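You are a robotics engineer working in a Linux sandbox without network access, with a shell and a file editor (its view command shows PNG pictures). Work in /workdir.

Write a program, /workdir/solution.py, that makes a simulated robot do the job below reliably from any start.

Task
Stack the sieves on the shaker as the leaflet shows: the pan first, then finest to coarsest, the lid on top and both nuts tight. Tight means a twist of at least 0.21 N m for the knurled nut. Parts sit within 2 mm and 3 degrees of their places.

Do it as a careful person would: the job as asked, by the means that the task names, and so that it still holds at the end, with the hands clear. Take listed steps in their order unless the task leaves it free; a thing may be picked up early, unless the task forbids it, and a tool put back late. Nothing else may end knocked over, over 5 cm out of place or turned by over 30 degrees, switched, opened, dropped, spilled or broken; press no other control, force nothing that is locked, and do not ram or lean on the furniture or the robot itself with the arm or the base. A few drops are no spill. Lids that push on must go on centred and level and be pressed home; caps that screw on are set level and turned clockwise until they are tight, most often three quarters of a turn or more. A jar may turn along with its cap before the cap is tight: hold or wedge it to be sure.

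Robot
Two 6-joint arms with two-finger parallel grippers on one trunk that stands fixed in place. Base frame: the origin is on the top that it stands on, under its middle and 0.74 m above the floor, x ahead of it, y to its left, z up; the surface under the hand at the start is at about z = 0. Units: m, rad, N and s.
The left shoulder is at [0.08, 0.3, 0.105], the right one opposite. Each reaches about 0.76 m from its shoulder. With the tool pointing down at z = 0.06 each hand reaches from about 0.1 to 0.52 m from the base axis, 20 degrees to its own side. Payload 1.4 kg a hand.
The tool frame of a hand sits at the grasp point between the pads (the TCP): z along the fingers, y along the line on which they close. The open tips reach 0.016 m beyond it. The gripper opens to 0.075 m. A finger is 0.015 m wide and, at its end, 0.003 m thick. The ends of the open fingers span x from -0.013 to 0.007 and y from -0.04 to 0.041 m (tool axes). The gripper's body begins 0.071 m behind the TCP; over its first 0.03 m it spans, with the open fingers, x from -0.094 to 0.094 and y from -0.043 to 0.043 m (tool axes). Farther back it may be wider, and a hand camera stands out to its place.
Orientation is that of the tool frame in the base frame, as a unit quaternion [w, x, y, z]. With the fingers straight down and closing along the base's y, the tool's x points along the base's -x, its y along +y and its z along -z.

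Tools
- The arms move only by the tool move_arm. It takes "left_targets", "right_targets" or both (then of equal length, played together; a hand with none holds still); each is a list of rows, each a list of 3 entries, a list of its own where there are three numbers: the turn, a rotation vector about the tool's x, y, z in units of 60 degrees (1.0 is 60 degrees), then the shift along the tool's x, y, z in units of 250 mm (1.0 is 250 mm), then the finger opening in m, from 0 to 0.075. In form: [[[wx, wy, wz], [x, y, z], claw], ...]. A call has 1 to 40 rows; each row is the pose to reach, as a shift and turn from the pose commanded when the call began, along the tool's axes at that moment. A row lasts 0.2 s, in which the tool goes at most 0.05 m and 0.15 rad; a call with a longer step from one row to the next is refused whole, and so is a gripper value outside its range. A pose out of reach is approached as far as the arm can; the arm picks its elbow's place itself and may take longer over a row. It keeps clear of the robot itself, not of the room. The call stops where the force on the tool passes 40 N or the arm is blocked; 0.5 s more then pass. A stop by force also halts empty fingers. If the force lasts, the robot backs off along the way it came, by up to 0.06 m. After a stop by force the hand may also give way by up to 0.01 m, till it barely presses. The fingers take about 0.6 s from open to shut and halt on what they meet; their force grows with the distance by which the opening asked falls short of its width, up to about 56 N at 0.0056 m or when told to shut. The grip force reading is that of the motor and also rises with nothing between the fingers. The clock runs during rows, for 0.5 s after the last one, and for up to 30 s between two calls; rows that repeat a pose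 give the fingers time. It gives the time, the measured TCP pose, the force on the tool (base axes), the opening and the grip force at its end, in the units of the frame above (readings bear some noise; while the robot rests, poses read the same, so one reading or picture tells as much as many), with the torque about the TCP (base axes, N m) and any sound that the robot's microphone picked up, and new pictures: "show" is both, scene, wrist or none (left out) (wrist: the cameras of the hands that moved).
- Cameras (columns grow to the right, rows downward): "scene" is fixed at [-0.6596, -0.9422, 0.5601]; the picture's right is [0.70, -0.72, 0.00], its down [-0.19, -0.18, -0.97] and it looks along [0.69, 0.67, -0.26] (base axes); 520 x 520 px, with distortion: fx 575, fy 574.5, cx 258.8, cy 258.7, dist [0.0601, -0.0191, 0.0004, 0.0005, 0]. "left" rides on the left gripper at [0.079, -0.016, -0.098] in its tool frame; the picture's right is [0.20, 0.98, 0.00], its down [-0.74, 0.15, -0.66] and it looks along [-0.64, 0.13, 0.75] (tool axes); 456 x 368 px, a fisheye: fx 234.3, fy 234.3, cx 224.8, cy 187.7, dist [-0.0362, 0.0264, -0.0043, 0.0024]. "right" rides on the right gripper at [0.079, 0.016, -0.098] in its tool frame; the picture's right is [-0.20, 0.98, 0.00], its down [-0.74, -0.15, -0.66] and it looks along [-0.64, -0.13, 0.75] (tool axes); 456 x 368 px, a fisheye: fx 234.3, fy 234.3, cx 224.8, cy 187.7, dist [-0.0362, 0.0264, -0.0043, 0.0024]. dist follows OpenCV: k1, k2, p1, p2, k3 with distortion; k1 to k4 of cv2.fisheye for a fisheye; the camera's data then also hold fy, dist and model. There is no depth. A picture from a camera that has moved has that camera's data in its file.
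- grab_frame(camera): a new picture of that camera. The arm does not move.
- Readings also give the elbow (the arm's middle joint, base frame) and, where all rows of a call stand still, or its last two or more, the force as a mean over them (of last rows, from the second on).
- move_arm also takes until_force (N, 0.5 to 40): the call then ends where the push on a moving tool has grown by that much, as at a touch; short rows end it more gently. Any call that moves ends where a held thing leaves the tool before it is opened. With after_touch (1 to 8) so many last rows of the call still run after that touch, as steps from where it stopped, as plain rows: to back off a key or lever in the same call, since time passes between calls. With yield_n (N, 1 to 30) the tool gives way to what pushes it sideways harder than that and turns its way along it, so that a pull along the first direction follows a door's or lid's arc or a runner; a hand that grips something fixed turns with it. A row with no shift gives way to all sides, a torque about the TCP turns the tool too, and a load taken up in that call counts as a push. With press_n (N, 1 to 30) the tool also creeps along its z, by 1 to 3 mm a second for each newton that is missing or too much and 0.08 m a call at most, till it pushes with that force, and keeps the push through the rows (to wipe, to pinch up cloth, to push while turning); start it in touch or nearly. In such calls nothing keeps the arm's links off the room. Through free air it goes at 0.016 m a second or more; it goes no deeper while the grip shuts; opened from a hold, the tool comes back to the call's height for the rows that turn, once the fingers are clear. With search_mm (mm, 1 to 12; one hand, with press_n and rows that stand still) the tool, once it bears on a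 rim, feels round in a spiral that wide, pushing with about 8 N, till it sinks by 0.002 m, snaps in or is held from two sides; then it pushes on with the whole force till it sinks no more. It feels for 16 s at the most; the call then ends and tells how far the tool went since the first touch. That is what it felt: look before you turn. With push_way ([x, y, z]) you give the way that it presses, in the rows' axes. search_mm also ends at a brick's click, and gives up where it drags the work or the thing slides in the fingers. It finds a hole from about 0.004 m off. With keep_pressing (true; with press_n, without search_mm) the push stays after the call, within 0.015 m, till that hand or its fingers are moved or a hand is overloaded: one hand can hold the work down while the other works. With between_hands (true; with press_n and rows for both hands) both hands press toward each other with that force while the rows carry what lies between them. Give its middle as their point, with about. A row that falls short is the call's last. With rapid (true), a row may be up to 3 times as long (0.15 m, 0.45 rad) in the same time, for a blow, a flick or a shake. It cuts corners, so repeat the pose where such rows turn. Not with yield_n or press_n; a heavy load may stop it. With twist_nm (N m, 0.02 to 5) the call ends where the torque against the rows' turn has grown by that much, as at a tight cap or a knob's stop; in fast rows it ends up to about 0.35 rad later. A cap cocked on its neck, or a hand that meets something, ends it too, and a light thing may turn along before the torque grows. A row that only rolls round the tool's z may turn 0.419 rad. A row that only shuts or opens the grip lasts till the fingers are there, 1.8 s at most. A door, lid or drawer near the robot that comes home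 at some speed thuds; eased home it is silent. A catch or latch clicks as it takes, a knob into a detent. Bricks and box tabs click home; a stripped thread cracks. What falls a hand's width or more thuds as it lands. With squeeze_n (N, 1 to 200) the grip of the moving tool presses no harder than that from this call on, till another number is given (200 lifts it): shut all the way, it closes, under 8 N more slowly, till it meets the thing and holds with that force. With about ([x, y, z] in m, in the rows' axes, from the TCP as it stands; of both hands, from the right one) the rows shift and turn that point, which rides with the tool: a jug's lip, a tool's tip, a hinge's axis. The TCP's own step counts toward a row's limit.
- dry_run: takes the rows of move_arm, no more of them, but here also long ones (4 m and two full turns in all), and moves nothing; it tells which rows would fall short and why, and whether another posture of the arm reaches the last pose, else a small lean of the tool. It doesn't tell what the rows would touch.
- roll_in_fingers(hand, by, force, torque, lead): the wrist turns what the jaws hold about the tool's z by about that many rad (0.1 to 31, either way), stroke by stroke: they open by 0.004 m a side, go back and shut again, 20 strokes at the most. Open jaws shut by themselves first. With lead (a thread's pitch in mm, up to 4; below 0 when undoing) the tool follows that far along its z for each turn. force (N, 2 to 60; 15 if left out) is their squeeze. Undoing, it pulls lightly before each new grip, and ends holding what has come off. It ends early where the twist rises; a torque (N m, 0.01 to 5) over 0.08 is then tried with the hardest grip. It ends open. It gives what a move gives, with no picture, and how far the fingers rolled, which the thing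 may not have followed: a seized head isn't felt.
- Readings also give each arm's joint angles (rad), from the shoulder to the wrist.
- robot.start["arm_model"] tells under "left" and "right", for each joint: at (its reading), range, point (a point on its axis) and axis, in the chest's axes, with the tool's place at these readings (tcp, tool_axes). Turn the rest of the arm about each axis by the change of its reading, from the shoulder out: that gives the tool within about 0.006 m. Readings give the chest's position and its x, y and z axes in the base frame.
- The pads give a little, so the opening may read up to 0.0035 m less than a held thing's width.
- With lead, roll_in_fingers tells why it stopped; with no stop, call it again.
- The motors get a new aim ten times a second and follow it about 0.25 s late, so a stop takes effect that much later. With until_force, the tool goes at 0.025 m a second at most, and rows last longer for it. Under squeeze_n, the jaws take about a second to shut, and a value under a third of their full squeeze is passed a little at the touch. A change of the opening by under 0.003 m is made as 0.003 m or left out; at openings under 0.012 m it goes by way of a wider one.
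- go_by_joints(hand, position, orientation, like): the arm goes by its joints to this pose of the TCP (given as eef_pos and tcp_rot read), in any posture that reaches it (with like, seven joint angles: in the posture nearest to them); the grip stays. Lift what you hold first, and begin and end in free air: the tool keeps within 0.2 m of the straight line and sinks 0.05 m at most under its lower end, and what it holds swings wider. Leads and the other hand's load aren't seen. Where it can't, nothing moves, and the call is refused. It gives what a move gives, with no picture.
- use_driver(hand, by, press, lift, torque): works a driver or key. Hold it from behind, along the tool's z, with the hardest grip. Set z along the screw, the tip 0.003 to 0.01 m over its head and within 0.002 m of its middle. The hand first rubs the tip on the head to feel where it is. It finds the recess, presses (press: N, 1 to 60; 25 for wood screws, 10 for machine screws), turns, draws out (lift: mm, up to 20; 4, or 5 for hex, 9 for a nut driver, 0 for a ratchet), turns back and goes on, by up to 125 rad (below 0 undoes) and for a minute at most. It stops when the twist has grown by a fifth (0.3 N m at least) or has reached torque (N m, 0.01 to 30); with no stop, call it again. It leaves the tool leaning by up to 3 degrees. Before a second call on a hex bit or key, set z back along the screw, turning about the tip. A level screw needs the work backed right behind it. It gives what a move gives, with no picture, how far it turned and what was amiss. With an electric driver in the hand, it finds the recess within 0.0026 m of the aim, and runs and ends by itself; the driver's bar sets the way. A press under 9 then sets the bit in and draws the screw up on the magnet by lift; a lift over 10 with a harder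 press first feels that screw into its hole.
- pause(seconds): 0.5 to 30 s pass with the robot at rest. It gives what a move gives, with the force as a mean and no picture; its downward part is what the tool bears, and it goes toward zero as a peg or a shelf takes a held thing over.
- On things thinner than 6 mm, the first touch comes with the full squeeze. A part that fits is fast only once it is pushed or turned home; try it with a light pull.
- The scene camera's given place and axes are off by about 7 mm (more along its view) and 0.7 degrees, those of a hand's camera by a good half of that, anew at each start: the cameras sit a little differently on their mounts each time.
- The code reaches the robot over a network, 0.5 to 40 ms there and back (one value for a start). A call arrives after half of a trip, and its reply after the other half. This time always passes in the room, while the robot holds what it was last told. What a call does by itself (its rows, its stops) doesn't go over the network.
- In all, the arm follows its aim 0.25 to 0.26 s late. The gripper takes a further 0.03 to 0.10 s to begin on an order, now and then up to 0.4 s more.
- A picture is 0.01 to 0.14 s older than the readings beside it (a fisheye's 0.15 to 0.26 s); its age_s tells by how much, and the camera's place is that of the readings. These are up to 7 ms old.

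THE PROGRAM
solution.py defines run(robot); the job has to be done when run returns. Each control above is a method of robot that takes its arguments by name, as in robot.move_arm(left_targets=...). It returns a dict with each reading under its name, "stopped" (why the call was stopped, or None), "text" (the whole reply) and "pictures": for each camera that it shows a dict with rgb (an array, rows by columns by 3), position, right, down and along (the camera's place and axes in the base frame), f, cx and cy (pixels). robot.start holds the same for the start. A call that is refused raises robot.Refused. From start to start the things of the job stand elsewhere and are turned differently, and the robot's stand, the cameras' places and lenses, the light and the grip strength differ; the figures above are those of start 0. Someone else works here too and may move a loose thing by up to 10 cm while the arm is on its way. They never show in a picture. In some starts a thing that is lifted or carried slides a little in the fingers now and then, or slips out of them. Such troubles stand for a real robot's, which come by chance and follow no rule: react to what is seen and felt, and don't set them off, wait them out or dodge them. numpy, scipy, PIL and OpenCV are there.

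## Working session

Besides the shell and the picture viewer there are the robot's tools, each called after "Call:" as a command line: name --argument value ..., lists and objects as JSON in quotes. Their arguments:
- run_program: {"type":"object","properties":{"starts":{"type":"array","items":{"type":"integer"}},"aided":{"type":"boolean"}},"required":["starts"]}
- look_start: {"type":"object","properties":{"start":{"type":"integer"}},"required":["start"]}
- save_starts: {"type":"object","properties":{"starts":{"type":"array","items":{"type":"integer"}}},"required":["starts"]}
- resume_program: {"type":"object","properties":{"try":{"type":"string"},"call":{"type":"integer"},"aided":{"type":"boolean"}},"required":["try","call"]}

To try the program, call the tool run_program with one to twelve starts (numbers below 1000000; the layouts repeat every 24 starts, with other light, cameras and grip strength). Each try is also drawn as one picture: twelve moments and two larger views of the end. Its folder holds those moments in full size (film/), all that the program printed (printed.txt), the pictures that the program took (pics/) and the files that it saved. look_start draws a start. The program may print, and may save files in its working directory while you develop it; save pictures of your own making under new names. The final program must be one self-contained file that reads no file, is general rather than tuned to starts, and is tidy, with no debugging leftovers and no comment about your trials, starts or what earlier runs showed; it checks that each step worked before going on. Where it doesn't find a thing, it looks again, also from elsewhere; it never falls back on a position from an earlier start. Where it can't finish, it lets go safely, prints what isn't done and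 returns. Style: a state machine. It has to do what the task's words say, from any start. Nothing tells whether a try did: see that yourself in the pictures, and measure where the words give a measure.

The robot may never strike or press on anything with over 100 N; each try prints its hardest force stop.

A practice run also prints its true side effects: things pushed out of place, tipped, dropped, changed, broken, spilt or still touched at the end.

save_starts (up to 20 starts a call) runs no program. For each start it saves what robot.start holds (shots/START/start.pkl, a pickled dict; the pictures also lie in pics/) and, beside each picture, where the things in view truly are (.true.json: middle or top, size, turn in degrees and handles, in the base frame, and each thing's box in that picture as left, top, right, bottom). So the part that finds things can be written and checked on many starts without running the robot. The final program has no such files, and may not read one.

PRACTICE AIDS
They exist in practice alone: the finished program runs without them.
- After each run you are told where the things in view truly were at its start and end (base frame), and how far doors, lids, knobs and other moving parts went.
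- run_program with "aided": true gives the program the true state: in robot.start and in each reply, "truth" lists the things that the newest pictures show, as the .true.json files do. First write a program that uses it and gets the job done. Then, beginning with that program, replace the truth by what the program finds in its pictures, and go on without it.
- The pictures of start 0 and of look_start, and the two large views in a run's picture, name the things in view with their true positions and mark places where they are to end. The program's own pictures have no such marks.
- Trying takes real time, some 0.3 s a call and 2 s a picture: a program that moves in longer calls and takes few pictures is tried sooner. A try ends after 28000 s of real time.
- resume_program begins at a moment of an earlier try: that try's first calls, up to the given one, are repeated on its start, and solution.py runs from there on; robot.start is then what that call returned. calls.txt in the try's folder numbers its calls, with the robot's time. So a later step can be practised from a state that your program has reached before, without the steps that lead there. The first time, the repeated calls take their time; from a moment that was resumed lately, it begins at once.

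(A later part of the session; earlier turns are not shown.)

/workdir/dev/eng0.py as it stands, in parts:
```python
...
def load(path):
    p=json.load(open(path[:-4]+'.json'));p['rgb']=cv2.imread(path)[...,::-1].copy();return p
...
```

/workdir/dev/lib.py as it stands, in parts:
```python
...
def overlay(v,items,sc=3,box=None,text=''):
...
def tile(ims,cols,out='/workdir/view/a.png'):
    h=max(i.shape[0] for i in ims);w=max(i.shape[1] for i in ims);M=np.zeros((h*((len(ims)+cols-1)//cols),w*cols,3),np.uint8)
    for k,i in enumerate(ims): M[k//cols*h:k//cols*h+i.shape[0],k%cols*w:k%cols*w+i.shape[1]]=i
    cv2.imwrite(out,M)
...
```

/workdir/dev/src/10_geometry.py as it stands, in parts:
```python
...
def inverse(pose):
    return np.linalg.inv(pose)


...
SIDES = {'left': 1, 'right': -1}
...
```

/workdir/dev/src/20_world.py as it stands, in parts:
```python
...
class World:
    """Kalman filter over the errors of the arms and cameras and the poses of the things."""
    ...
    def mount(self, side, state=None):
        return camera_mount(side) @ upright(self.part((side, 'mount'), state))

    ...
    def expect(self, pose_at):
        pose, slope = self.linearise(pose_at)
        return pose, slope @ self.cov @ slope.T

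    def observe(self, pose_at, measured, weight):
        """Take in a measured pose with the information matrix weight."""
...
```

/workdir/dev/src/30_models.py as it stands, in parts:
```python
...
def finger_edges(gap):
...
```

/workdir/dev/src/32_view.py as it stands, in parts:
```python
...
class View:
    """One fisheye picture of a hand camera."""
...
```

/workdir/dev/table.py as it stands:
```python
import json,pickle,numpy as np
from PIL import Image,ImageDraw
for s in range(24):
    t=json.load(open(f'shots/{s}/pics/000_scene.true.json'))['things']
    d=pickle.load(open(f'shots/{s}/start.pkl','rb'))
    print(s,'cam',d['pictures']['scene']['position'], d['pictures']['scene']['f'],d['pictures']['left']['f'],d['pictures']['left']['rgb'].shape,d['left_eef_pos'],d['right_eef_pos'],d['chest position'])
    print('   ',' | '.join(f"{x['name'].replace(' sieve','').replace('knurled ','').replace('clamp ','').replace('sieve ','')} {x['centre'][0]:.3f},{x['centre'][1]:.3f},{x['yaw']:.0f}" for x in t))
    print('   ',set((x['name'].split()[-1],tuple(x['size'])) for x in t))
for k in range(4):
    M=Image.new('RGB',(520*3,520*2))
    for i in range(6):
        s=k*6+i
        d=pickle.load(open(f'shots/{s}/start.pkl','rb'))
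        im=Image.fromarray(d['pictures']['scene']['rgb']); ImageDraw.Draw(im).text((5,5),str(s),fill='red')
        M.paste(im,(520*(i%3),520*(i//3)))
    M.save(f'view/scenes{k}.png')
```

```bash
cd /workdir; cat dev/src/40_space.py dev/src/50_arm.py; cat dev/lib.py
```

```text
# ------------------------------------------------------------------ keeping clear

FINGER_BALLS = np.array(  # x, y from the pad, z, radius
    [(x, 0.001, 0.012, 0.004) for x in (-0.009, 0.003)]
    + [(x, 0.002, 0.001, 0.006) for x in (-0.013, 0.002)]
    + [(x, 0.004, -0.014, 0.008) for x in (-0.022, -0.011, 0.001)]
    + [(x, 0.008, -0.032, 0.011) for x in (-0.040, -0.021, -0.002)]
    + [(x, 0.012, -0.055, 0.014) for x in (-0.070, -0.048, -0.026, -0.005)])
BODY_BALLS = np.array(
    [(x, y, -0.081, 0.017) for x in (-0.078, -0.054, -0.030, -0.006) for y in (-0.028, 0, 0.028)]
    + [(-0.044, 0, z, 0.04) for z in (-0.11, -0.14, -0.17)]
    + [(x, 0, -0.105 - (0.08 - x) * 0.3, 0.012) for x in (0.01, 0.03, 0.05)])
LINK_BALLS = (np.array([(0, 0, z, 0.04) for z in np.linspace(0.05, UPPER_ARM, 5)]),
              np.array([(x, 0, FOREARM[1], 0.037) for x in np.linspace(0, FOREARM[0], 6)]),
              np.array([(0, 0, -0.037, 0.04)]))


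def hand_balls(side, opening):
    finger = FINGER_BALLS + [0, opening / 2, 0, 0]
    camera = [*camera_mount(side)[:3, 3] + [0.002, 0, -0.003], 0.019]
    return np.vstack([finger, finger * [1, -1, 1, 1], BODY_BALLS, camera])


def part_balls(name):
    if name in NUTS:
        return np.array([[0, 0, 0.009, 0.014]])
    angles = np.arange(24) * np.pi / 12
    levels = (0.008,) if name == 'lid' else (0.008, 0.026)
    balls = [(0.045 * np.cos(a), 0.045 * np.sin(a), z, 0.008) for a in angles for z in levels]
    if name == 'lid':
        balls += [(x, 0, 0.014, 0.013) for x in (-ROD_Y, ROD_Y)]
    return np.array(balls)


class Space:
    """What one arm has to keep clear of, given the poses of the things and the other arm's joints."""

    def __init__(self, world, side, poses):
        self.world, self.side = world, side
        self.shaker = poses.get('shaker')
        self.posts = [(-0.01, 0, 0.07, 0, 1.0)] + [(*arm_base(s)[:2], 0.055, 0, 0.14) for s in SIDES]
        for name, pose in poses.items():
            for x, y, radius, bottom, top in solids(name):
                foot = carry(pose, [(x, y, 0)])[0]
                slant = radius * np.sin(lean_of(pose))
                self.posts.append((foot[0], foot[1], radius, foot[2] + bottom - slant, foot[2] + top + slant))
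        other = 'left' if side == 'right' else 'right'
        frames = link_frames(other, world.joints[other])
        sets = LINK_BALLS + (np.array([(-0.02, 0, -0.03, 0.06), (-0.02, 0, -0.11, 0.08), (0.08, 0, -0.1, 0.03)]),)
        self.other = np.vstack([np.c_[carry(f, b[:, :3]), b[:, 3] + 0.02] for f, b in zip(frames, sets)])
        # Nothing is known of the room beyond the parts, so the arm stays inside a fence round them.
        places = np.array([pose[:2, 3] for pose in poses.values()] + [(0.5, 0.0)])
        self.fence_x = places[:, 0].max() + 0.075
        self.fence_y = 0.5 if self.shaker is None else max(self.shaker[1, 3] + 0.65, 0.45)

    def gap(self, centres, radii, table=True):
        """Least clearance of balls (..., n, 3) from the surroundings."""
        x, y, z = np.moveaxis(centres.astype(np.float32), -1, 0)
        near = np.minimum(self.fence_y - y, (self.fence_x + 0.35 * z - x) * 0.94)
        if table:
            near = np.minimum(near, z)
        for px, py, radius, bottom, top in self.posts:
            aside, above = np.hypot(x - px, y - py) - radius, np.maximum(z - top, bottom - z)
            inside = np.minimum(np.maximum(aside, above), 0)
            near = np.minimum(near, np.hypot(np.maximum(aside, 0), np.maximum(above, 0)) + inside)
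        if self.shaker is not None:
            local = carry(inverse(self.shaker), centres)
            for half_x, half_y, top in ((PLATE_X, PLATE_Y, PLATE_TOP), (0.069, 0.096, 0.03)):
                out = np.stack([np.abs(local[..., 0]) - half_x, np.abs(local[..., 1]) - half_y, z - top], -1)
                near = np.minimum(near, length(np.maximum(out, 0)) + np.minimum(out.max(-1), 0))
        for bx, by, bz, radius in self.other:
            near = np.minimum(near, np.sqrt((x - bx) ** 2 + (y - by) ** 2 + (z - bz) ** 2) - radius)
        return (near - radii).min(-1)

    def clearance(self, tools, opening, load=None, table=True):
        """Least clearance at each tool pose; -1 where the arm cannot take it. load is (name, pose in the tool)."""
        q = self.world.joints_for(self.side, tools)
        able = joint_room(q) > 0.04
        result = np.full(len(tools), -1.0)
        if not able.any():
            return result
        balls = hand_balls(self.side, opening)
        if load is not None:
            held = part_balls(load[0])
            balls = np.vstack([balls, np.c_[carry(load[1], held[:, :3]), held[:, 3]]])
        hand = carry(tools[able], balls[:, :3])
        links = [carry(f, b[:, :3]) for f, b in zip(link_frames(self.side, q[able]), LINK_BALLS)]
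        own = (length(hand[:, :, None] - links[0][:, None]) - balls[:, 3, None]).min((1, 2)) - 0.05
        radii = np.concatenate([balls[:, 3], LINK_BALLS[1][:, 3], LINK_BALLS[2][:, 3]])
        result[able] = np.minimum(own, self.gap(np.concatenate([hand] + links[1:], 1), radii, table))
        return result

    def route(self, start, goal, opening, load=None):
        """Stances on a short way from start to goal with as much clearance as can be had, or None."""
        rng = np.random.default_rng(0)
        scale = np.array([1, 1, 1, 0.12, 0.15])
        ends = np.array([start, goal])
        ends_free = self.clearance(stance_pose(ends), opening, load)

        def spare(stances, margin):
            allowed = (ends_free.clip(0) - 0.002 + 0.2 * length((stances[:, None] - ends) * scale)).min(1)
            free = self.clearance(stance_pose(stances), opening, load)
            close = length((stances - start) * scale) < 0.03
            return free - np.where(close & (ends_free[0] < 0), ends_free[0] - 0.002, np.minimum(margin, allowed))

        def between(a, b):
            return np.linspace(a, b, int(length((b - a) * scale) / 0.008) + 2)

        for margin, count, spread in ((0.025, 150, 0.05), (0.022, 500, 0.10), (0.012, 700, 0.12)):
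            if spare(between(start, goal), margin).min() >= 0:
                return ends
            stances = start + rng.uniform(-0.05, 1.05, (4 * count, 1)).clip(0, 1) * (goal - start)
            stances[:, :3] += rng.normal(0, spread, (4 * count, 3)) * rng.uniform(0.2, 1, (4 * count, 1))
            stances[:, 3] += rng.normal(0, 4 * spread, 4 * count)
            stances[:, 4] += rng.normal(0.05, (0.5 if load else 2) * spread, 4 * count)
            nodes = np.vstack([ends, stances[spare(stances, margin) >= 0][:count]])
            cost = length((nodes[:, None] - nodes) * scale)
            cost += 0.01 + 1.5 * cost ** 2
            checked = set()
            for _ in range(count):
                total, before = dijkstra(cost, indices=0, return_predecessors=True)
                if not np.isfinite(total[1]):
                    break
                chain = [1]
                while chain[-1] != 0:
                    chain.append(before[chain[-1]])
                blocked = False
                for a, b in set(zip(chain, chain[1:])) - checked:
                    if spare(between(nodes[a], nodes[b]), margin).min() < 0:
                        cost[a, b] = cost[b, a] = np.inf
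                        blocked = True
                    checked.add((a, b))
                if not blocked:
                    return nodes[chain[::-1]]
        return None


# ------------------------------------------------------------------ moving a soft arm

SHAKE = np.array([1, 1, -1, 1, -1, 1])  # joints shaken with these signs keep the hand nearly still


class Setback(Exception):
    """A step did not go as planned; the state machine decides how to go on."""


def read_joints(reply, side):
    angles, sign = reply[side + '_joint angles'], SIDES[side]
    return np.array([-sign * angles[0], angles[1], angles[3], angles[4], sign * (angles[5] - np.pi / 2), sign * angles[6]])


def read_pose(reply, side):
    pose = shift(reply[side + '_eef_pos'])
    pose[:3, :3] = Rotation.from_quat(np.roll(reply[side + '_tcp_rot'], -1)).as_matrix()
    return pose


class Arm:
    """Moves one arm to true tool poses, making up for the friction and the sag of its joints."""

    def __init__(self, robot, world, side):
        self.robot, self.world, self.side = robot, world, side
        self.reply = robot.start
        self.opening = 0.075
        self.squeeze = 200
        self.sag = np.radians([0, 0, 0.4, 0, 0, 0])
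        self.command = None  # joint angles that the motors aim at

    @property
    def joints(self):
        return self.world.joints[self.side]

    @property
    def tool(self):
        return self.world.tool(self.side)

    @property
    def gap(self):
        return self.reply[self.side + '_finger_gap']

    @property
    def stick(self):
        """How far each joint trails its command through friction."""
        return np.radians([0.45, 0.9 + 0.65 * np.sin(self.joints[1]), 1.15, 1.1, 0.8, 0.75])

    def take_in(self, reply):
        self.reply = reply
        for side in SIDES:
            self.world.arm_moved(side, read_joints(reply, side))

    def anchor(self):
        """Make the motors aim at where the arm is."""
        pose = forward(self.side, self.joints)
        self.command = self.joints
        self.take_in(self.robot.go_by_joints(
            hand=self.side, position=pose[:3, 3].tolist(), like=list(self.reply[self.side + '_joint angles']),
            orientation=np.roll(Rotation.from_matrix(pose[:3, :3]).as_quat(), 1).tolist()))

    def play(self, commands, **options):
        """Send joint commands, one for each row; returns why the arm stopped, or None."""
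        if not np.isfinite(commands).all():
            raise Setback('a pose is out of reach')
        steps = [self.command]
        for command in np.clip(commands, JOINT_LOW + 0.003, JOINT_HIGH - 0.003):
            step = step_between(forward(self.side, steps[-1]), forward(self.side, command))
            count = int(max(length(step[:3]) / 0.046, length(step[3:]) / 0.14)) + 1
            steps.extend(np.linspace(steps[-1], command, count + 1)[1:])
        for first in range(1, len(steps), 40):
            chunk = np.array(steps[first:first + 40])
            moves = inverse(forward(self.side, self.command)) @ forward(self.side, chunk)
            rows = [[(step[3:] / (np.pi / 3)).tolist(), (step[:3] / 0.25).tolist(), float(self.opening)]
                    for step in step_between(np.eye(4), moves)]
            self.take_in(self.robot.move_arm(**{self.side + '_targets': rows}, squeeze_n=self.squeeze, **options))
            self.command = chunk[-1]
            if self.reply['stopped']:
                self.command = backward(self.side, read_pose(self.reply, self.side))
                return self.reply['stopped']
        return None

    def grip(self, opening, squeeze=200):
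        self.opening, self.squeeze = opening, squeeze
        self.play([self.command])

    def follow(self, tools, speed=0.15, rest=2, **options):
        """Pass through closely spaced tool poses, leading each joint by its friction."""
        path = np.vstack([self.joints, self.world.joints_for(self.side, tools)[1:]])
        if not np.isfinite(path).all():
            raise Setback('a pose is out of reach')
        poses = forward(self.side, path)
        steps = step_between(poses[:-1], poses[1:])
        way = np.r_[0, np.cumsum(np.maximum(length(steps[:, :3]), 0.25 * length(steps[:, 3:])) + 1e-9)]
        pace = np.minimum(1, 0.4 * np.arange(1, int(way[-1] / (0.2 * speed)) + 4))
        pace = np.minimum(pace, pace[::-1])
        marks = np.cumsum(pace) / pace.sum() * way[-1]
        stick = self.stick
        lead, last, commands = np.clip((self.command + self.sag - self.joints) / stick, -1, 1), self.joints, []
        for q in np.stack([np.interp(marks, way, column) for column in path.T], 1):
            lead, last = np.clip(lead + 4 * (q - last) / stick, -1, 1), q
            commands.append(q + 0.8 * lead * stick - self.sag)
        return self.play(commands + commands[-1:] * rest, **options)

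    def move(self, tool, speed=0.08, **options):
        """Go straight to a tool pose through free air."""
        if self.follow(blend(self.tool, tool, 12), speed, **options):
            raise Setback(self.reply['stopped'])
        self.check(tool)

    def travel(self, stances, speed=0.15):
        legs = [np.linspace(a, b, 20) for a, b in zip(stances, stances[1:])]
        if self.follow(stance_pose(np.vstack(legs)), speed):
            raise Setback(self.reply['stopped'])
        self.check(stance_pose(stances[-1]))

    def check(self, tool):
        miss = step_between(self.tool, tool)
        if length(miss[:3]) > 0.03 or length(miss[3:]) > 0.15:
            self.anchor()
            raise Setback('the arm did not get where it was sent')

    def ease(self, tools, swings=9, force=1.6):
        """Creep through tool poses, shaking the joints free of their friction, and let the shake die away."""
        path = self.world.joints_for(self.side, np.reshape(tools, (-1, 4, 4)))
        sizes = np.r_[np.full(len(path) - 1, 1.3), np.linspace(force if len(path) == 1 else 1.3, 0.65, swings)]
        centres = np.vstack([path] + [path[-1]] * (swings - 1)) - self.sag
        commands = centres + (sizes * (-1) ** np.arange(len(sizes)))[:, None] * SHAKE * self.stick
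        if self.play(np.vstack([np.repeat(commands, 2, 0), centres[-1], centres[-1]])):
            raise Setback(self.reply['stopped'])
        return self.joints - path[-1]

    def settle(self, tool, within=0.001, tries=3):
        """Come to rest at a pose in free air, and learn how the joints sag there."""
        for _ in range(tries):
            self.sag = np.clip(self.sag + 0.8 * self.ease(tool), -0.06, 0.06)
            miss = step_between(self.tool, tool)
            if length(miss[:2]) < within and abs(miss[2]) < 2 * within:
                break


import glob,pickle,json,time,sys,os
exec(compile(''.join(open(f).read() for f in sorted(glob.glob('/workdir/dev/src/*.py'))),'src','exec'))
np.set_printoptions(precision=4,suppress=True,linewidth=200)
def loadpic(path):
    p=json.load(open(path[:-4]+'.json'));p['rgb']=cv2.imread(path)[...,::-1].copy();return p
def overlay(v,items,sc=3,box=None,text=''):
    im=cv2.resize(np.clip(v.rgb,0,255).astype(np.uint8)[...,::-1],None,fx=sc,fy=sc,interpolation=cv2.INTER_CUBIC)
    for name,pose,edges in items:
        e=v.visible(name,pose,edges)
        if len(e)<2: continue
        px,n,st=v.project(e,pose);o,t=v.offsets(e,px,n,.8)
        for p,k in zip(px,t): cv2.circle(im,tuple(np.round(((p+.5)*sc-.5)*16).astype(int)),12,(0,255,0) if k>.45 else (0,0,255),-1,cv2.LINE_AA,4)
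    if box: im=im[box[1]*sc:box[3]*sc,box[0]*sc:box[2]*sc].copy()
    cv2.putText(im,text,(5,15),0,.5,(255,0,255),1);return im
def tile(ims,cols,out='/workdir/view/a.png'):
    h=max(i.shape[0] for i in ims);w=max(i.shape[1] for i in ims);M=np.zeros((h*((len(ims)+cols-1)//cols),w*cols,3),np.uint8)
    for k,i in enumerate(ims): M[k//cols*h:k//cols*h+i.shape[0],k%cols*w:k%cols*w+i.shape[1]]=i
    cv2.imwrite(out,M)
def getp(k): return globals()[k] if isinstance(k,str) else globals()[k[0]][k[1]]
def setp(k,v):
    if isinstance(k,str): globals()[k]=v
    else: globals()[k[0]][k[1]]=v
def tune(obs,free,reaches=(2.5,1.8,1.3,1,.8,.8),sd=.003):
    """obs: list of [view, [(name, T_world, edgefn or None)], camera pose inverse (world in cam), prior sd(6)] ; free: constants"""
    p0=np.array([getp(k) for k in free]);T0=[o[2].copy() for o in obs];n=len(free)
    for reach in reaches:
        H=np.eye(n)/sd**2;g=-(np.array([getp(k) for k in free])-p0)/sd**2;back=[];sc=[]
        for o,t0 in zip(obs,T0):
            v,items,T,ps=o;Hh=np.zeros((n+6,n+6));gg=np.zeros(n+6);tw=ts=1e-9
            for name,P,fn in items:
                pose=T@P;eye=inverse(pose)[:3,3];f=(lambda:thing_edges(name,eye)) if fn is None else fn
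                e=f();m=v.shows(carry(pose,e[:,0]),name);e0=e[m]
                if len(e0)<5: continue
                px,nr,st=v.project(e0,pose);off,tr=v.offsets(e0,px,nr,reach);J=[]
                for k in free:
                    x=getp(k);setp(k,x+1e-7);e1=f();setp(k,x)
                    J.append(((v.pixels(carry(pose,e1[m][:,0]))-px)*nr).sum(1)/1e-7 if len(e1)==len(e) else 0*off)
                M=v.motion(e0,pose,nr);M[:,3:]+=np.cross(pose[:3,3]-T[:3,3],M[:,:3]);J=np.c_[np.array(J).T.reshape(len(off),n),M];W=J.T*tr*np.minimum(st/3,1)/(1.2*reach)**2
                Hh+=W@J;gg+=W@off;tw+=tr@st;ts+=st.sum()
            S=np.linalg.inv(ps) if np.ndim(ps)==2 else np.diag(1/np.square(ps));Hh[n:,n:]+=S;gg[n:]-=S@step_between(t0,T);A=np.linalg.inv(Hh[n:,n:]);B=Hh[:n,n:]
            H+=Hh[:n,:n]-B@A@B.T;g+=gg[:n]-B@A@gg[n:];back.append((A,B,gg[n:]));sc.append(tw/ts)
        d=np.linalg.solve(H,g) if n else g
        for k,x in zip(free,d): setp(k,getp(k)+x)
        for o,(A,B,gg) in zip(obs,back): o[2]=nudge(o[2],A@(gg-B.T@d))
    e=np.sqrt(np.diag(np.linalg.inv(H))) if n else []
    print(' '.join(f"{k if isinstance(k,str) else k[0]+str(k[1])}={getp(k)*1000:.2f}({s*1000:.2f})" for k,s in zip(free,e)),'score %.2f..%.2f..%.2f'%(min(sc),np.median(sc),max(sc)))
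    return sc
```

```bash
cd /workdir; cat dev/t14.py; echo ------; cat dev/x14.py; echo -----; cat dev/x17.py; echo ----; python dev/table.py; ls runs; ls runs/016_start0 | head -30
```

```text
from lib import *
obs=[];raw=[]
for s in range(24):
    d=pickle.load(open(f'/workdir/shots/{s}/start.pkl','rb'))
    for h in SIDES: raw.append((h,d['pictures'][h],d[h+'_finger_gap']))
t=time.time()
for h,p,gap in raw:
    v=View(p,[1,1,1]);w=World({h:np.zeros(6) for h in SIDES});fn=lambda s,h=h:inverse(w.mount(h,s));T,cov=w.expect(fn)
    f=v.fit('fingers',T,cov,finger_edges(gap));w.observe(fn,f.pose,f.weight)
    obs.append([v,[('fingers',np.eye(4),lambda gap=gap:finger_edges(gap))],fn(None),cov,T,f.score])
print(time.time()-t,np.round([o[5] for o in obs],2))
pickle.dump([(o[2],o[3],o[4]) for o in obs],open('/tmp/f.pkl','wb'))
ims=[overlay(o[0],[('fingers',o[2],finger_edges(.075))],2,(80,110,380,300)) for o in obs[:12]];tile(ims,3)
------
np.set_printoptions(precision=4,suppress=True,linewidth=200)
import pickle
def run(robot):
    w=World({s:read_joints(robot.start,s) for s in SIDES});A={s:Arm(robot,w,s) for s in SIDES};log=[]
    w.mean[w.slot['left','zero']]=np.radians([0,-.48,.75,-3,-.68,2.45]);w.mean[w.slot['right','zero']]=np.radians([.6,-.3,.5,-2,.4,1.2])
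    w.mean[w.slot['left','base']]=[-.011,.0038,0];w.mean[w.slot['right','base']]=[-.005,0,0]
    key={n:n for n in RINGS};key['pan']='sieve pan';key['lid']='clamp lid'
    def tr(r,n): return ([t for t in r['truth'] if t['name']==key[n]]+[None])[0]
    def refresh():
        r=robot.grab_frame(camera='scene')
        for n in key:
            t=tr(r,n)
            if t: w.put(n,upright([*t['centre'][:2],t['foot_top_z'][0],0,0,np.radians(t['yaw'])]),[0]*6)
    refresh()
    w.put('shaker',shift([.3677,.0099,0]),[0]*6);S=np.array([.3677,.0099,0])
    def snap(a,n,tag):
        r=robot.grab_frame(camera=a.side);t=tr(r,n);log.append((tag,n,a.side,a.joints.copy(),a.gap,r['pictures'][a.side],r['truth']));return t
    def go(a,pose,load=None,op=None):
        st=Space(w,a.side,w.standing()).route(stance_of(a.tool),stance_of(pose),a.opening,load);a.travel(st);return len(st)
    def park(a):
        az=.8*SIDES[a.side];go(a,stance_pose([*(arm_base(a.side)[:2]+.2*np.array([np.cos(az),np.sin(az)])),.16,az,.1]))
    for a in A.values(): a.anchor()
    for a in A.values(): park(a)
    todo=list((('pan','right',(0,0)),('blue sieve','left',(0,0)),('green sieve','right',(.002,0)),('yellow sieve','left',(0,.002)),('red sieve','left',(-.003,0)),('black sieve','left',(.003,.003))))
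    while todo:
        n,side,off=todo[0]
        if w.pose(n)[2,3]>.02: todo.pop(0);continue
        top=max([.047]+[w.pose(m)[2,3]+.027 for m in RINGS if w.pose(m)[2,3]>.02])
        a=A[side];s=-SIDES[side];tilt=.62;P=w.pose(n)
        G=lambda c,ps:shift(c)@turn(Z,ps)@stance_pose([-.004,s*.051,.030,0,tilt])
        sp=Space(w,side,w.standing([n]));pss=bearing(side,P[:3,3])+np.linspace(-.8,.8,17)
        cl=[min(sp.clearance(np.array([rise(z)@G(P[:3,3],p) for z in (0,.03,.07)]),.03,table=False).min(),.03)-.003*abs(p-pss[8]) for p in pss];g=G(P[:3,3],pss[np.argmax(cl)])
        a.opening=.03;go(a,rise(.06)@g);a.move(rise(.025)@g);a.settle(rise(.025)@g,tries=1);a.ease(blend(a.tool,g,5),4);a.grip(0.);print(a.gap,a.reply[side+'_grasp_force'],a.reply['t'],step_between(g,a.tool));w.attach(n,side,[0]*6)
        try: a.move(rise(.07)@g)
        except Setback as e:
            print('LOST',e,a.reply['t'],a.tool[2,3]);a.grip(.03);refresh();continue
        load=(n,w.in_tool(n));t=snap(a,n,'lift');print(n,a.gap,t['centre'],t['tilt'],w.pose(n)[:3,3],a.reply[side+'_wrist_force'])
        ps=s*1.15;aim=S+[*off,top+.007+.008]
        go(a,G(aim+[-.09,0,.012],ps),load);snap(a,n,'front');a.move(G(aim+[0,0,.012],ps),.05);want=aim+[0,0,.017];a.move(G(aim,ps))
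        for i in range(2):
            a.settle(G(aim,ps));t=snap(a,n,'above');print('  above',t['centre'],t['tilt'],(1000*step_between(G(aim,ps),a.tool)[:3]).round(1),np.degrees(a.sag).round(1));aim=aim+want-t['centre']+step_between(G(aim,ps),a.tool)[:3]
        a.settle(G(aim,ps))
        for k in range(3):
            a.ease(blend(G(aim,ps),G(aim-[0,0,.008],ps),4),3);aim-=[0,0,.008];t=tr(a.reply,n);print('  down',t and (t['centre'],t['tilt']),(1000*step_between(G(aim,ps),a.tool)[:3]).round(1),a.reply[side+'_wrist_force'])
        snap(a,n,'down');a.grip(.018);t=tr(a.reply,n);print('  open',t and (t['centre'],t['tilt']))
        here=a.tool;a.ease(blend(here,rise(.012)@here,3),2);a.move(rise(.035)@here);t=snap(a,n,'left');print('  left',t['centre'],t['tilt'],t['foot_top_z'],a.reply['t'])
        w.put(n,shift([*t['centre'][:2],t['centre'][2]-.017]),[0]*6);top=t['centre'][2]+.017-.008
        a.move(shift([-.07,0,0])@a.tool);snap(a,n,'back');park(a)
        pickle.dump(log,open('log.pkl','wb'))
-----
np.set_printoptions(precision=4,suppress=True,linewidth=200)
import pickle
def run(robot):
    w=World({s:read_joints(robot.start,s) for s in SIDES});A={s:Arm(robot,w,s) for s in SIDES};log=[]
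    w.mean[w.slot['left','zero']]=np.radians([0,-.48,.75,-3,-.68,2.45]);w.mean[w.slot['right','zero']]=np.radians([.6,-.3,.5,-2,.4,1.2])
    w.mean[w.slot['left','base']]=[-.011,.0038,0];w.mean[w.slot['right','base']]=[-.005,0,0]
    key={n:n for n in RINGS};key['pan']='sieve pan';key['lid']='clamp lid'
    def tr(r,n): return ([t for t in r['truth'] if t['name']==key[n]]+[None])[0]
    def refresh():
        r=robot.grab_frame(camera='scene')
        for n in key:
            t=tr(r,n)
            if t: w.put(n,upright([*t['centre'][:2],t['foot_top_z'][0],0,0,np.radians(t['yaw'])]),[0]*6)
    refresh()
    w.put('shaker',shift([.3677,.0099,0]),[0]*6);S=np.array([.3677,.0099,0])
    def snap(a,n,tag):
        r=robot.grab_frame(camera=a.side);t=tr(r,n);log.append((tag,n,a.side,a.joints.copy(),a.gap,r['pictures'][a.side],r['truth']));return t
    def go(a,pose,load=None,op=None):
        st=Space(w,a.side,w.standing()).route(stance_of(a.tool),stance_of(pose),a.opening,load);a.travel(st);return len(st)
    def park(a):
        az=.8*SIDES[a.side];go(a,stance_pose([*(arm_base(a.side)[:2]+.2*np.array([np.cos(az),np.sin(az)])),.16,az,.1]))
    for a in A.values(): a.anchor()
    for a in A.values(): park(a)
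    a=A['right'];n='lid';side='right';tilt=.75
    G=lambda c,ps:shift(c)@turn(Z,ps)@rise(.028)@stance_pose([0,0,0,0,tilt])@shift([0,0,-.008])
    while True:
        P=w.pose(n);ps0=np.radians(45)+yaw_of(P)-np.radians(100);g=G(P[:3,3],ps0)
        a.opening=.045;go(a,rise(.09)@g);snap(a,n,'hover');a.move(rise(.02)@g);snap(a,n,'near');a.ease(blend(a.tool,g,4),4);a.grip(0.);snap(a,n,'shut');w.attach(n,side,[0]*6)
        try: a.move(rise(.08)@g);break
        except Setback as e:
            print('LOST',e,a.reply['t'],a.tool[2,3]);a.grip(.045);refresh()
    load=(n,w.in_tool(n));t=snap(a,n,'lift');print(a.gap,t,w.pose(n)[:3,3])
    ps=ps0+np.pi/2-np.radians(t['yaw']);aim=S+[0,0,.25]
    go(a,G(aim+[0,0,.02],ps),load);snap(a,n,'high');a.move(G(aim,ps));want=aim+[0,0,.019]
    for i in range(2):
        a.settle(G(aim,ps),tries=2);t=snap(a,n,'above');print('above',t['centre'],t['yaw'],t['tilt']);aim=aim+want-t['centre']+step_between(G(aim,ps),a.tool)[:3];ps+=np.radians(90-t['yaw'])
    for off,dy in (((0,0),0),((.002,0),0),((0,.003),0),((0,0),2),((.004,0),0)):
        c=aim+[*off,0];p=ps+np.radians(dy);a.settle(G(c,p),tries=1);t=tr(a.reply,n);print(off,dy,t['centre'],t['yaw'],t['tilt'])
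        for k in range(2):
            a.ease(blend(G(c,p),G(c-[0,0,.012],p),4),3);c=c-[0,0,.012];t=tr(a.reply,n);print('  down',t['centre'],t['yaw'],t['tilt'],(1000*step_between(G(c,p),a.tool)[:3]).round(1),a.reply[side+'_wrist_force'])
        if off==(0,0): snap(a,n,'down')
        a.ease(blend(G(c,p),G(aim+[0,0,.003],ps),5),2)
    pickle.dump(log,open('log.pkl','wb'))
----
0 cam [-0.6596 -0.9422  0.5601] 575.0 234.3 (368, 456, 3) [0.3977, 0.2933, 0.1164] [0.3979, -0.295, 0.1244] [-0.0001, 0.0001, 0.105]
    pan 0.405,-0.407,177 | blue 0.236,0.183,-61 | green 0.299,-0.246,-84 | yellow 0.392,0.381,-91 | red 0.248,0.393,-2 | black 0.432,0.231,-131 | lid 0.486,-0.186,100 | nut 0.300,-0.147,-75 | nut 0.250,0.032,-48 | leaflet 0.670,0.312,-90
    {('lid', (0.164, 0.108, 0.038)), ('sieve', (0.104, 0.104, 0.034)), ('leaflet', (0.42, 0.193, 0.265)), ('pan', (0.104, 0.104, 0.034)), ('nut', (0.028, 0.028, 0.015))}
1 cam [-0.4593 -0.509   0.5754] 433.4 234.3 (368, 456, 3) [0.3974, 0.294, 0.1172] [0.3971, -0.2949, 0.1248] [-0.0001, 0.0, 0.1052]
    pan 0.277,-0.160,97 | blue 0.207,0.260,-32 | green 0.122,0.091,18 | yellow 0.392,0.524,145 | red 0.177,0.436,-62 | black 0.378,0.327,-45 | lid 0.500,-0.142,-25 | nut 0.194,-0.037,-60 | nut 0.333,-0.051,-33 | leaflet 0.670,0.419,-91
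    {('lid', (0.164, 0.108, 0.038)), ('sieve', (0.104, 0.104, 0.034)), ('leaflet', (0.42, 0.193, 0.265)), ('pan', (0.104, 0.104, 0.034)), ('nut', (0.028, 0.028, 0.015))}
2 cam [-0.3084 -0.681   0.4077] 445.4 234.3 (368, 456, 3) [0.3982, 0.2939, 0.1173] [0.3972, -0.294, 0.1249] [0.0, 0.0001, 0.105]
    pan 0.283,-0.223,88 | blue 0.247,0.308,36 | green 0.175,-0.077,-99 | yellow 0.424,0.520,-48 | red 0.176,0.475,98 | black 0.445,0.300,102 | lid 0.451,-0.062,-160 | nut 0.104,0.073,116 | nut 0.493,0.134,170 | leaflet 0.624,0.459,-90
    {('lid', (0.164, 0.108, 0.038)), ('sieve', (0.104, 0.104, 0.034)), ('leaflet', (0.42, 0.193, 0.265)), ('pan', (0.104, 0.104, 0.034)), ('nut', (0.028, 0.028, 0.015))}
3 cam [-0.1455 -0.7117  0.6311] 538.3 234.3 (368, 456, 3) [0.3972, 0.2944, 0.1429] [0.3985, -0.2939, 0.1245] [-0.0001, 0.0, 0.1051]
    pan 0.131,-0.126,30 | blue 0.243,0.364,-145 | green 0.320,0.015,-111 | yellow 0.430,0.599,-171 | red 0.183,0.603,127 | black 0.434,0.449,90 | lid 0.512,-0.049,-168 | nut 0.181,0.128,104 | nut 0.121,0.030,151 | leaflet 0.664,0.585,-91
    {('lid', (0.164, 0.108, 0.038)), ('sieve', (0.104, 0.104, 0.034)), ('leaflet', (0.42, 0.193, 0.265)), ('pan', (0.104, 0.104, 0.034)), ('nut', (0.028, 0.028, 0.015))}
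4 cam [-0.4164 -0.9372  0.7354] 642.8 234.3 (368, 456, 3) [0.3977, 0.2981, 0.1325] [0.3973, -0.2947, 0.1258] [0.0001, -0.0001, 0.1051]
    pan 0.168,-0.097,109 | blue 0.309,0.394,-56 | green 0.149,0.130,102 | yellow 0.478,0.401,99 | red 0.191,0.568,-112 | black 0.538,0.220,-121 | lid 0.422,-0.118,180 | nut 0.156,0.253,82 | nut 0.298,0.499,179 | leaflet 0.667,0.540,-90
    {('lid', (0.164, 0.108, 0.038)), ('sieve', (0.104, 0.104, 0.034)), ('leaflet', (0.42, 0.193, 0.265)), ('pan', (0.104, 0.104, 0.034)), ('nut', (0.028, 0.028, 0.015))}
5 cam [-0.6082 -0.9659  0.5271] 621.7 234.3 (368, 456, 3) [0.3971, 0.2935, 0.1175] [0.3976, -0.2943, 0.1248] [0.0, -0.0, 0.1051]
    pan 0.247,-0.349,-81 | blue 0.191,0.138,35 | green 0.188,-0.073,-102 | yellow 0.524,0.025,153 | red 0.290,0.336,-96 | black 0.463,0.182,116 | lid 0.513,-0.294,-98 | nut 0.442,0.349,159 | nut 0.329,-0.170,-142 | leaflet 0.658,0.359,-89
    {('lid', (0.164, 0.108, 0.038)), ('sieve', (0.104, 0.104, 0.034)), ('leaflet', (0.42, 0.193, 0.265)), ('pan', (0.104, 0.104, 0.034)), ('nut', (0.028, 0.028, 0.015))}
6 cam [ 0.0714 -0.0115  1.2405] 443.7 234.3 (368, 456, 3) [0.3984, 0.2948, 0.1106] [0.1883, -0.6298, 0.1174] [0.0, -0.0, 0.105]
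    pan 0.350,-0.613,113 | blue 0.118,-0.141,154 | green 0.211,-0.367,115 | yellow 0.442,0.189,156 | red 0.256,0.180,-164 | black 0.422,0.028,-173 | lid 0.539,-0.434,175 | nut 0.420,-0.360,74 | nut 0.192,0.046,-147 | leaflet 0.669,0.153,-90
    {('lid', (0.164, 0.108, 0.038)), ('sieve', (0.104, 0.104, 0.034)), ('leaflet', (0.42, 0.193, 0.265)), ('pan', (0.104, 0.104, 0.034)), ('nut', (0.028, 0.028, 0.015))}
7 cam [-0.1068  0.0197  1.5917] 647.1 234.3 (368, 456, 3) [0.397, 0.2944, 0.118] [0.3983, -0.294, 0.1257] [-0.0001, 0.0, 0.105]
    pan 0.427,-0.334,-98 | blue 0.219,0.270,-80 | green 0.139,-0.029,-93 | yellow 0.455,0.449,77 | red 0.220,0.477,-149 | black 0.459,0.260,-78 | lid 0.566,-0.130,77 | nut 0.226,0.129,54 | nut 0.247,-0.021,-130 | leaflet 0.667,0.440,-90
    {('lid', (0.164, 0.108, 0.038)), ('sieve', (0.104, 0.104, 0.034)), ('leaflet', (0.42, 0.193, 0.265)), ('pan', (0.104, 0.104, 0.034)), ('nut', (0.028, 0.028, 0.015))}
8 cam [-1.0556 -1.2101  1.4972] 687.9 234.3 (368, 456, 3) [0.3983, 0.2928, 0.1175] [0.3977, -0.2936, 0.1247] [0.0001, -0.0001, 0.1049]
    pan 0.249,-0.261,8 | blue 0.288,0.274,-107 | green 0.216,-0.116,120 | yellow 0.418,0.470,-82 | red 0.162,0.431,91 | black 0.444,0.253,-65 | lid 0.519,-0.168,-123 | nut 0.185,0.200,95 | nut 0.173,0.007,15 | leaflet 0.650,0.434,-91
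    {('lid', (0.164, 0.108, 0.038)), ('sieve', (0.104, 0.104, 0.034)), ('leaflet', (0.42, 0.193, 0.265)), ('pan', (0.104, 0.104, 0.034)), ('nut', (0.028, 0.028, 0.015))}
9 cam [-1.1713 -1.6486  0.65  ] 687.9 234.3 (368, 456, 3) [0.3971, 0.2941, 0.1183] [0.3972, -0.2944, 0.1251] [-0.0, 0.0, 0.1051]
    pan 0.233,-0.352,-55 | blue 0.227,0.141,74 | green 0.210,-0.158,-156 | yellow 0.443,0.442,-29 | red 0.246,0.336,92 | black 0.447,0.204,-103 | lid 0.512,-0.180,74 | nut 0.222,0.017,118 | leaflet 0.662,0.340,-92
    {('lid', (0.164, 0.108, 0.038)), ('sieve', (0.104, 0.104, 0.034)), ('leaflet', (0.42, 0.193, 0.265)), ('pan', (0.104, 0.104, 0.034)), ('nut', (0.028, 0.028, 0.015))}
10 cam [-0.1182 -0.0602  1.5346] 652.8 234.3 (368, 456, 3) [0.3983, 0.2939, 0.1173] [0.3977, -0.2944, 0.1245] [0.0002, 0.0001, 0.105]
    pan 0.393,-0.405,-92 | blue 0.174,-0.027,35 | green 0.225,-0.222,121 | yellow 0.461,0.296,-138 | red 0.253,0.309,136 | black 0.477,0.134,11 | lid 0.562,-0.257,-71 | nut 0.372,-0.199,18 | nut 0.197,0.128,48 | leaflet 0.674,0.320,-90
    {('lid', (0.164, 0.108, 0.038)), ('sieve', (0.104, 0.104, 0.034)), ('leaflet', (0.42, 0.193, 0.265)), ('pan', (0.104, 0.104, 0.034)), ('nut', (0.028, 0.028, 0.015))}
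11 cam [0.0195 0.0471 1.2069] 451.5 234.3 (368, 456, 3) [0.398, 0.2936, 0.1174] [0.397, -0.2949, 0.1249] [-0.0001, -0.0001, 0.105]
    pan 0.354,-0.323,-125 | blue 0.195,0.278,-19 | green 0.275,-0.075,-152 | yellow 0.439,0.522,-161 | red 0.149,0.450,-132 | black 0.432,0.346,-12 | lid 0.545,-0.107,-51 | nut 0.118,0.141,-58 | nut 0.238,0.094,-92 | leaflet 0.648,0.351,-89
    {('lid', (0.164, 0.108, 0.038)), ('sieve', (0.104, 0.104, 0.034)), ('leaflet', (0.42, 0.193, 0.265)), ('pan', (0.104, 0.104, 0.034)), ('nut', (0.028, 0.028, 0.015))}
12 cam [-0.4369 -0.511   0.6315] 405.6 234.3 (368, 456, 3) [0.1958, 0.5237, 0.1232] [0.3977, -0.2948, 0.1254] [0.0002, -0.0, 0.1049]
    pan 0.353,-0.238,-180 | blue 0.208,0.447,-44 | green 0.307,0.014,152 | yellow 0.417,0.597,112 | red 0.165,0.609,-123 | black 0.374,0.422,73 | lid 0.494,-0.102,8 | nut 0.227,0.281,108 | nut 0.141,0.166,111
    {('nut', (0.028, 0.028, 0.015)), ('lid', (0.164, 0.108, 0.038)), ('sieve', (0.104, 0.104, 0.034)), ('pan', (0.104, 0.104, 0.034))}
13 cam [-0.1432 -0.4333  0.9839] 565.9 234.3 (368, 456, 3) [0.3968, 0.2937, 0.1175] [0.3973, -0.2946, 0.1251] [-0.0, 0.0, 0.105]
    pan 0.325,-0.258,-109 | blue 0.269,0.285,167 | green 0.163,0.037,-24 | yellow 0.393,0.470,-156 | red 0.185,0.490,-121 | black 0.408,0.324,11 | lid 0.537,-0.159,39 | nut 0.144,0.212,-143 | nut 0.349,-0.050,-79 | leaflet 0.671,0.442,-90
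    {('lid', (0.164, 0.108, 0.038)), ('sieve', (0.104, 0.104, 0.034)), ('leaflet', (0.42, 0.193, 0.265)), ('pan', (0.104, 0.104, 0.034)), ('nut', (0.028, 0.028, 0.015))}
14 cam [-0.8598 -1.2601  0.6542] 687.9 234.3 (368, 456, 3) [0.3966, 0.2939, 0.1177] [0.3976, -0.2946, 0.1245] [0.0001, -0.0, 0.1049]
    pan 0.349,-0.276,-36 | blue 0.199,0.200,84 | green 0.190,-0.008,-10 | yellow 0.408,0.316,-150 | red 0.192,0.394,88 | black 0.524,0.046,110 | lid 0.525,-0.301,-99 | nut 0.296,-0.164,154 | nut 0.156,0.103,-42 | leaflet 0.652,0.341,-92
    {('lid', (0.164, 0.108, 0.038)), ('sieve', (0.104, 0.104, 0.034)), ('leaflet', (0.42, 0.193, 0.265)), ('pan', (0.104, 0.104, 0.034)), ('nut', (0.028, 0.028, 0.015))}
15 cam [-0.0512  0.3658  1.3108] 366.9 234.3 (368, 456, 3) [0.4019, 0.3001, 0.1159] [0.3975, -0.2941, 0.1244] [-0.0, -0.0002, 0.105]
    pan 0.237,-0.051,95 | blue 0.131,0.462,83 | green 0.294,0.113,5 | yellow 0.411,0.534,11 | red 0.176,0.621,-120 | black 0.529,0.354,180 | lid 0.459,0.080,-101 | nut 0.210,0.203,-179
    {('nut', (0.028, 0.028, 0.015)), ('lid', (0.164, 0.108, 0.038)), ('sieve', (0.104, 0.104, 0.034)), ('pan', (0.104, 0.104, 0.034))}
16 cam [-0.0854  0.0275  1.2068] 510.0 234.3 (368, 456, 3) [0.397, 0.2939, 0.1171] [0.3975, -0.2944, 0.1246] [-0.0001, 0.0001, 0.105]
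    pan 0.230,-0.358,-20 | blue 0.204,0.103,134 | green 0.163,-0.161,-102 | yellow 0.449,0.260,-19 | red 0.268,0.285,-14 | black 0.481,0.081,-14 | lid 0.495,-0.376,139 | nut 0.493,-0.100,-122 | nut 0.339,-0.237,-119 | leaflet 0.667,0.240,-90
    {('lid', (0.164, 0.108, 0.038)), ('sieve', (0.104, 0.104, 0.034)), ('leaflet', (0.42, 0.193, 0.265)), ('pan', (0.104, 0.104, 0.034)), ('nut', (0.028, 0.028, 0.015))}
17 cam [-0.9266 -1.0417  0.8281] 687.9 234.3 (368, 456, 3) [0.3887, 0.2209, 0.1237] [0.3995, -0.2944, 0.1273] [-0.0001, 0.0001, 0.1049]
    pan 0.337,-0.008,93 | blue 0.533,0.254,123 | green 0.142,0.123,9 | yellow 0.430,0.489,-16 | red 0.273,0.388,-106 | black 0.114,0.535,165 | lid 0.518,-0.066,-140 | nut 0.203,0.277,87 | nut 0.257,0.292,14 | leaflet 0.666,0.556,-90
    {('lid', (0.164, 0.108, 0.038)), ('sieve', (0.104, 0.104, 0.034)), ('leaflet', (0.42, 0.193, 0.265)), ('pan', (0.104, 0.104, 0.034)), ('nut', (0.028, 0.028, 0.015))}
18 cam [-0.0846 -0.0012  0.6263] 235.9 234.3 (368, 456, 3) [0.3978, 0.2947, 0.119] [0.3974, -0.2944, 0.1254] [-0.0, 0.0001, 0.1051]
    pan 0.285,-0.371,101 | blue 0.231,0.120,-10 | green 0.391,-0.190,-83 | yellow 0.444,0.366,51 | red 0.267,0.298,125 | black 0.438,0.199,-61 | lid 0.565,-0.179,-59 | nut 0.493,0.042,-126 | nut 0.193,-0.111,110 | leaflet 0.642,0.346,-91
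    {('lid', (0.164, 0.108, 0.038)), ('sieve', (0.104, 0.104, 0.034)), ('leaflet', (0.42, 0.193, 0.265)), ('pan', (0.104, 0.104, 0.034)), ('nut', (0.028, 0.028, 0.015))}
19 cam [-0.0715 -0.4454  1.0398] 427.8 234.3 (368, 456, 3) [0.3977, 0.2939, 0.118] [0.398, -0.2944, 0.1248] [0.0, 0.0001, 0.105]
    pan 0.269,-0.370,-60 | blue 0.299,0.187,-15 | green 0.381,-0.200,-170 | yellow 0.490,0.384,99 | red 0.239,0.422,26 | black 0.489,0.238,-91 | lid 0.581,-0.254,35 | nut 0.172,0.059,160 | nut 0.143,0.162,78 | leaflet 0.667,0.399,-91
    {('lid', (0.164, 0.108, 0.038)), ('sieve', (0.104, 0.104, 0.034)), ('leaflet', (0.42, 0.193, 0.265)), ('pan', (0.104, 0.104, 0.034)), ('nut', (0.028, 0.028, 0.015))}
20 cam [0.0394 0.0056 1.2417] 457.1 234.3 (368, 456, 3) [0.3973, 0.2944, 0.1175] [0.3973, -0.2946, 0.1251] [0.0, 0.0001, 0.105]
    pan 0.264,-0.260,147 | blue 0.506,0.114,-135 | green 0.272,-0.078,13 | yellow 0.453,0.493,-151 | red 0.169,0.462,33 | black 0.381,0.327,-15 | lid 0.458,-0.195,117 | nut 0.157,0.020,-97 | nut 0.178,0.079,1 | leaflet 0.661,0.432,-90
    {('lid', (0.164, 0.108, 0.038)), ('sieve', (0.104, 0.104, 0.034)), ('leaflet', (0.42, 0.193, 0.265)), ('pan', (0.104, 0.104, 0.034)), ('nut', (0.028, 0.028, 0.015))}
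21 cam [-0.1131  0.258   1.4953] 507.7 234.3 (368, 456, 3) [0.3978, 0.2944, 0.1156] [0.3962, -0.2947, 0.1269] [0.0, 0.0001, 0.1048]
    pan 0.165,-0.464,70 | blue 0.157,-0.065,-162 | green 0.298,-0.297,167 | yellow 0.390,0.352,-54 | red 0.295,0.146,176 | black 0.451,0.074,81 | lid 0.529,-0.267,-157 | nut 0.512,-0.030,-45 | nut 0.227,-0.200,-108 | leaflet 0.631,0.255,-88
    {('lid', (0.164, 0.108, 0.038)), ('sieve', (0.104, 0.104, 0.034)), ('leaflet', (0.42, 0.193, 0.265)), ('pan', (0.104, 0.104, 0.034)), ('nut', (0.028, 0.028, 0.015))}
22 cam [-0.2226  0.036   1.5163] 687.9 234.3 (368, 456, 3) [0.3977, 0.2946, 0.1173] [0.3973, -0.2936, 0.1249] [-0.0001, 0.0, 0.105]
    pan 0.243,-0.232,-134 | blue 0.212,0.239,-71 | green 0.186,-0.016,95 | yellow 0.454,0.468,-171 | red 0.210,0.415,-31 | black 0.424,0.312,46 | lid 0.424,-0.199,123 | nut 0.162,0.079,-44 | nut 0.515,-0.020,73 | leaflet 0.664,0.419,-89
    {('lid', (0.164, 0.108, 0.038)), ('sieve', (0.104, 0.104, 0.034)), ('leaflet', (0.42, 0.193, 0.265)), ('pan', (0.104, 0.104, 0.034)), ('nut', (0.028, 0.028, 0.015))}
23 cam [0.0325 0.2957 1.2227] 403.5 234.3 (368, 456, 3) [0.3981, 0.2938, 0.1179] [0.3978, -0.2943, 0.1251] [0.0, -0.0001, 0.105]
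    pan 0.291,-0.409,144 | blue 0.197,0.197,19 | green 0.121,-0.115,154 | yellow 0.475,0.391,100 | red 0.211,0.366,52 | black 0.495,0.089,-84 | lid 0.569,-0.167,78 | nut 0.242,-0.141,-159 | nut 0.240,-0.088,92 | leaflet 0.670,0.334,-89
    {('lid', (0.164, 0.108, 0.038)), ('sieve', (0.104, 0.104, 0.034)), ('leaflet', (0.42, 0.193, 0.265)), ('pan', (0.104, 0.104, 0.034)), ('nut', (0.028, 0.028, 0.015))}
002_start1
004_start0
005_start0
006_start0
007_start0
008_start0
009_start0
010_start0
011_start0
012_start0
013_start0
013_start5
013_start9
014_start0
015_start0
016_start0
017_start0
calls.txt
film
film.png
log.pkl
pics
printed.txt
solution.py
```

View /workdir/start0/pics/000_scene.png

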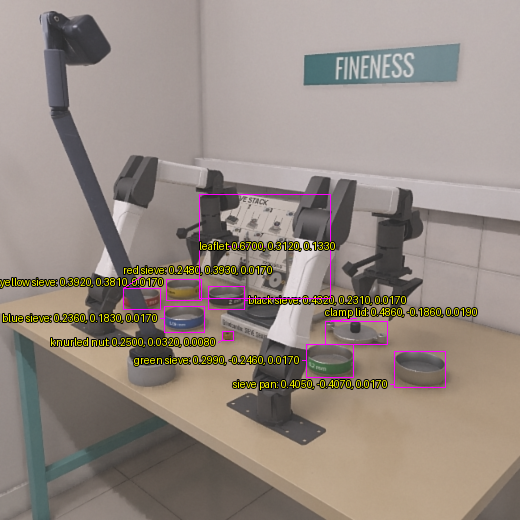

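```bash
cd /workdir/dev; cat > t15.py <<'E'
from lib import *
obs=[];raw=[]
for s in range(24):
    d=pickle.load(open(f'/workdir/shots/{s}/start.pkl','rb'))
    for h in SIDES: raw.append((h,d['pictures'][h],d[h+'_finger_gap']))
for h,p,gap in raw:
    v=View(p,[1,1,1]);w=World({h:np.zeros(6) for h in SIDES});fn=lambda s,h=h:inverse(w.mount(h,s));T,cov=w.expect(fn)
    f=v.fit('fingers',T,cov,finger_edges(gap));w.observe(fn,f.pose,f.weight)
    obs.append([v,[('fingers',np.eye(4),lambda gap=gap:finger_edges(gap))],fn(None),cov,T,f.score])
ims=[overlay(o[0],[('fingers',o[2],finger_edges(.075))],6,(90,130,210,290)) for o in obs[:2]]+[overlay(o[0],[('fingers',o[2],finger_edges(.075))],6,(260,130,380,290)) for o in obs[:2]];tile(ims,2)
E
python t15.py; ls /workdir/runs/005_start0/pics /workdir/runs/006_start0/pics /workdir/runs/008_start0/pics | head -80; cat /workdir/runs/005_start0/pics/$(ls /workdir/runs/005_start0/pics | grep json | head -1)
```

```text
/workdir/runs/005_start0/pics:
000_left.json
000_left.png
000_right.json
000_right.png
000_scene.json
000_scene.png
003_left.json
003_left.png
004_left.json
004_left.png
005_left.json
005_left.png
007_left.json
007_left.png
008_left.json
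008_left.png
009_left.json
009_left.png
011_left.json
011_left.png
013_right.json
013_right.png
014_right.json
014_right.png
016_right.json
016_right.png
017_right.json
017_right.png
018_right.json
018_right.png
020_right.json
020_right.png
021_right.json
021_right.png
023_left.json
023_left.png
025_left.json
025_left.png
026_left.json
026_left.png
027_left.json
027_left.png
028_left.json
028_left.png
029_left.json
029_left.png
032_left.json
032_left.png
033_left.json
033_left.png
034_left.json
034_left.png
036_left.json
036_left.png
038_right.json
038_right.png
039_right.json
039_right.png
041_right.json
041_right.png
042_right.json
042_right.png
043_right.json
043_right.png
044_right.json
044_right.png
046_right.json
046_right.png

/workdir/runs/006_start0/pics:
000_left.json
000_left.png
000_right.json
000_right.png
000_scene.json
000_scene.png
004_left.json
004_left.png
006_left.json
{"position": [0.3208, 0.2781, 0.2157], "right": [-0.2036, 0.9789, -0.0123], "down": [0.7405, 0.1622, 0.6522], "along": [0.6405, 0.1237, -0.758], "f": 234.3, "cx": 224.8, "cy": 187.7, "fy": 234.3, "dist": [-0.0362, 0.0264, -0.0043, 0.0024], "model": "fisheye", "age_s": 0.215}
```

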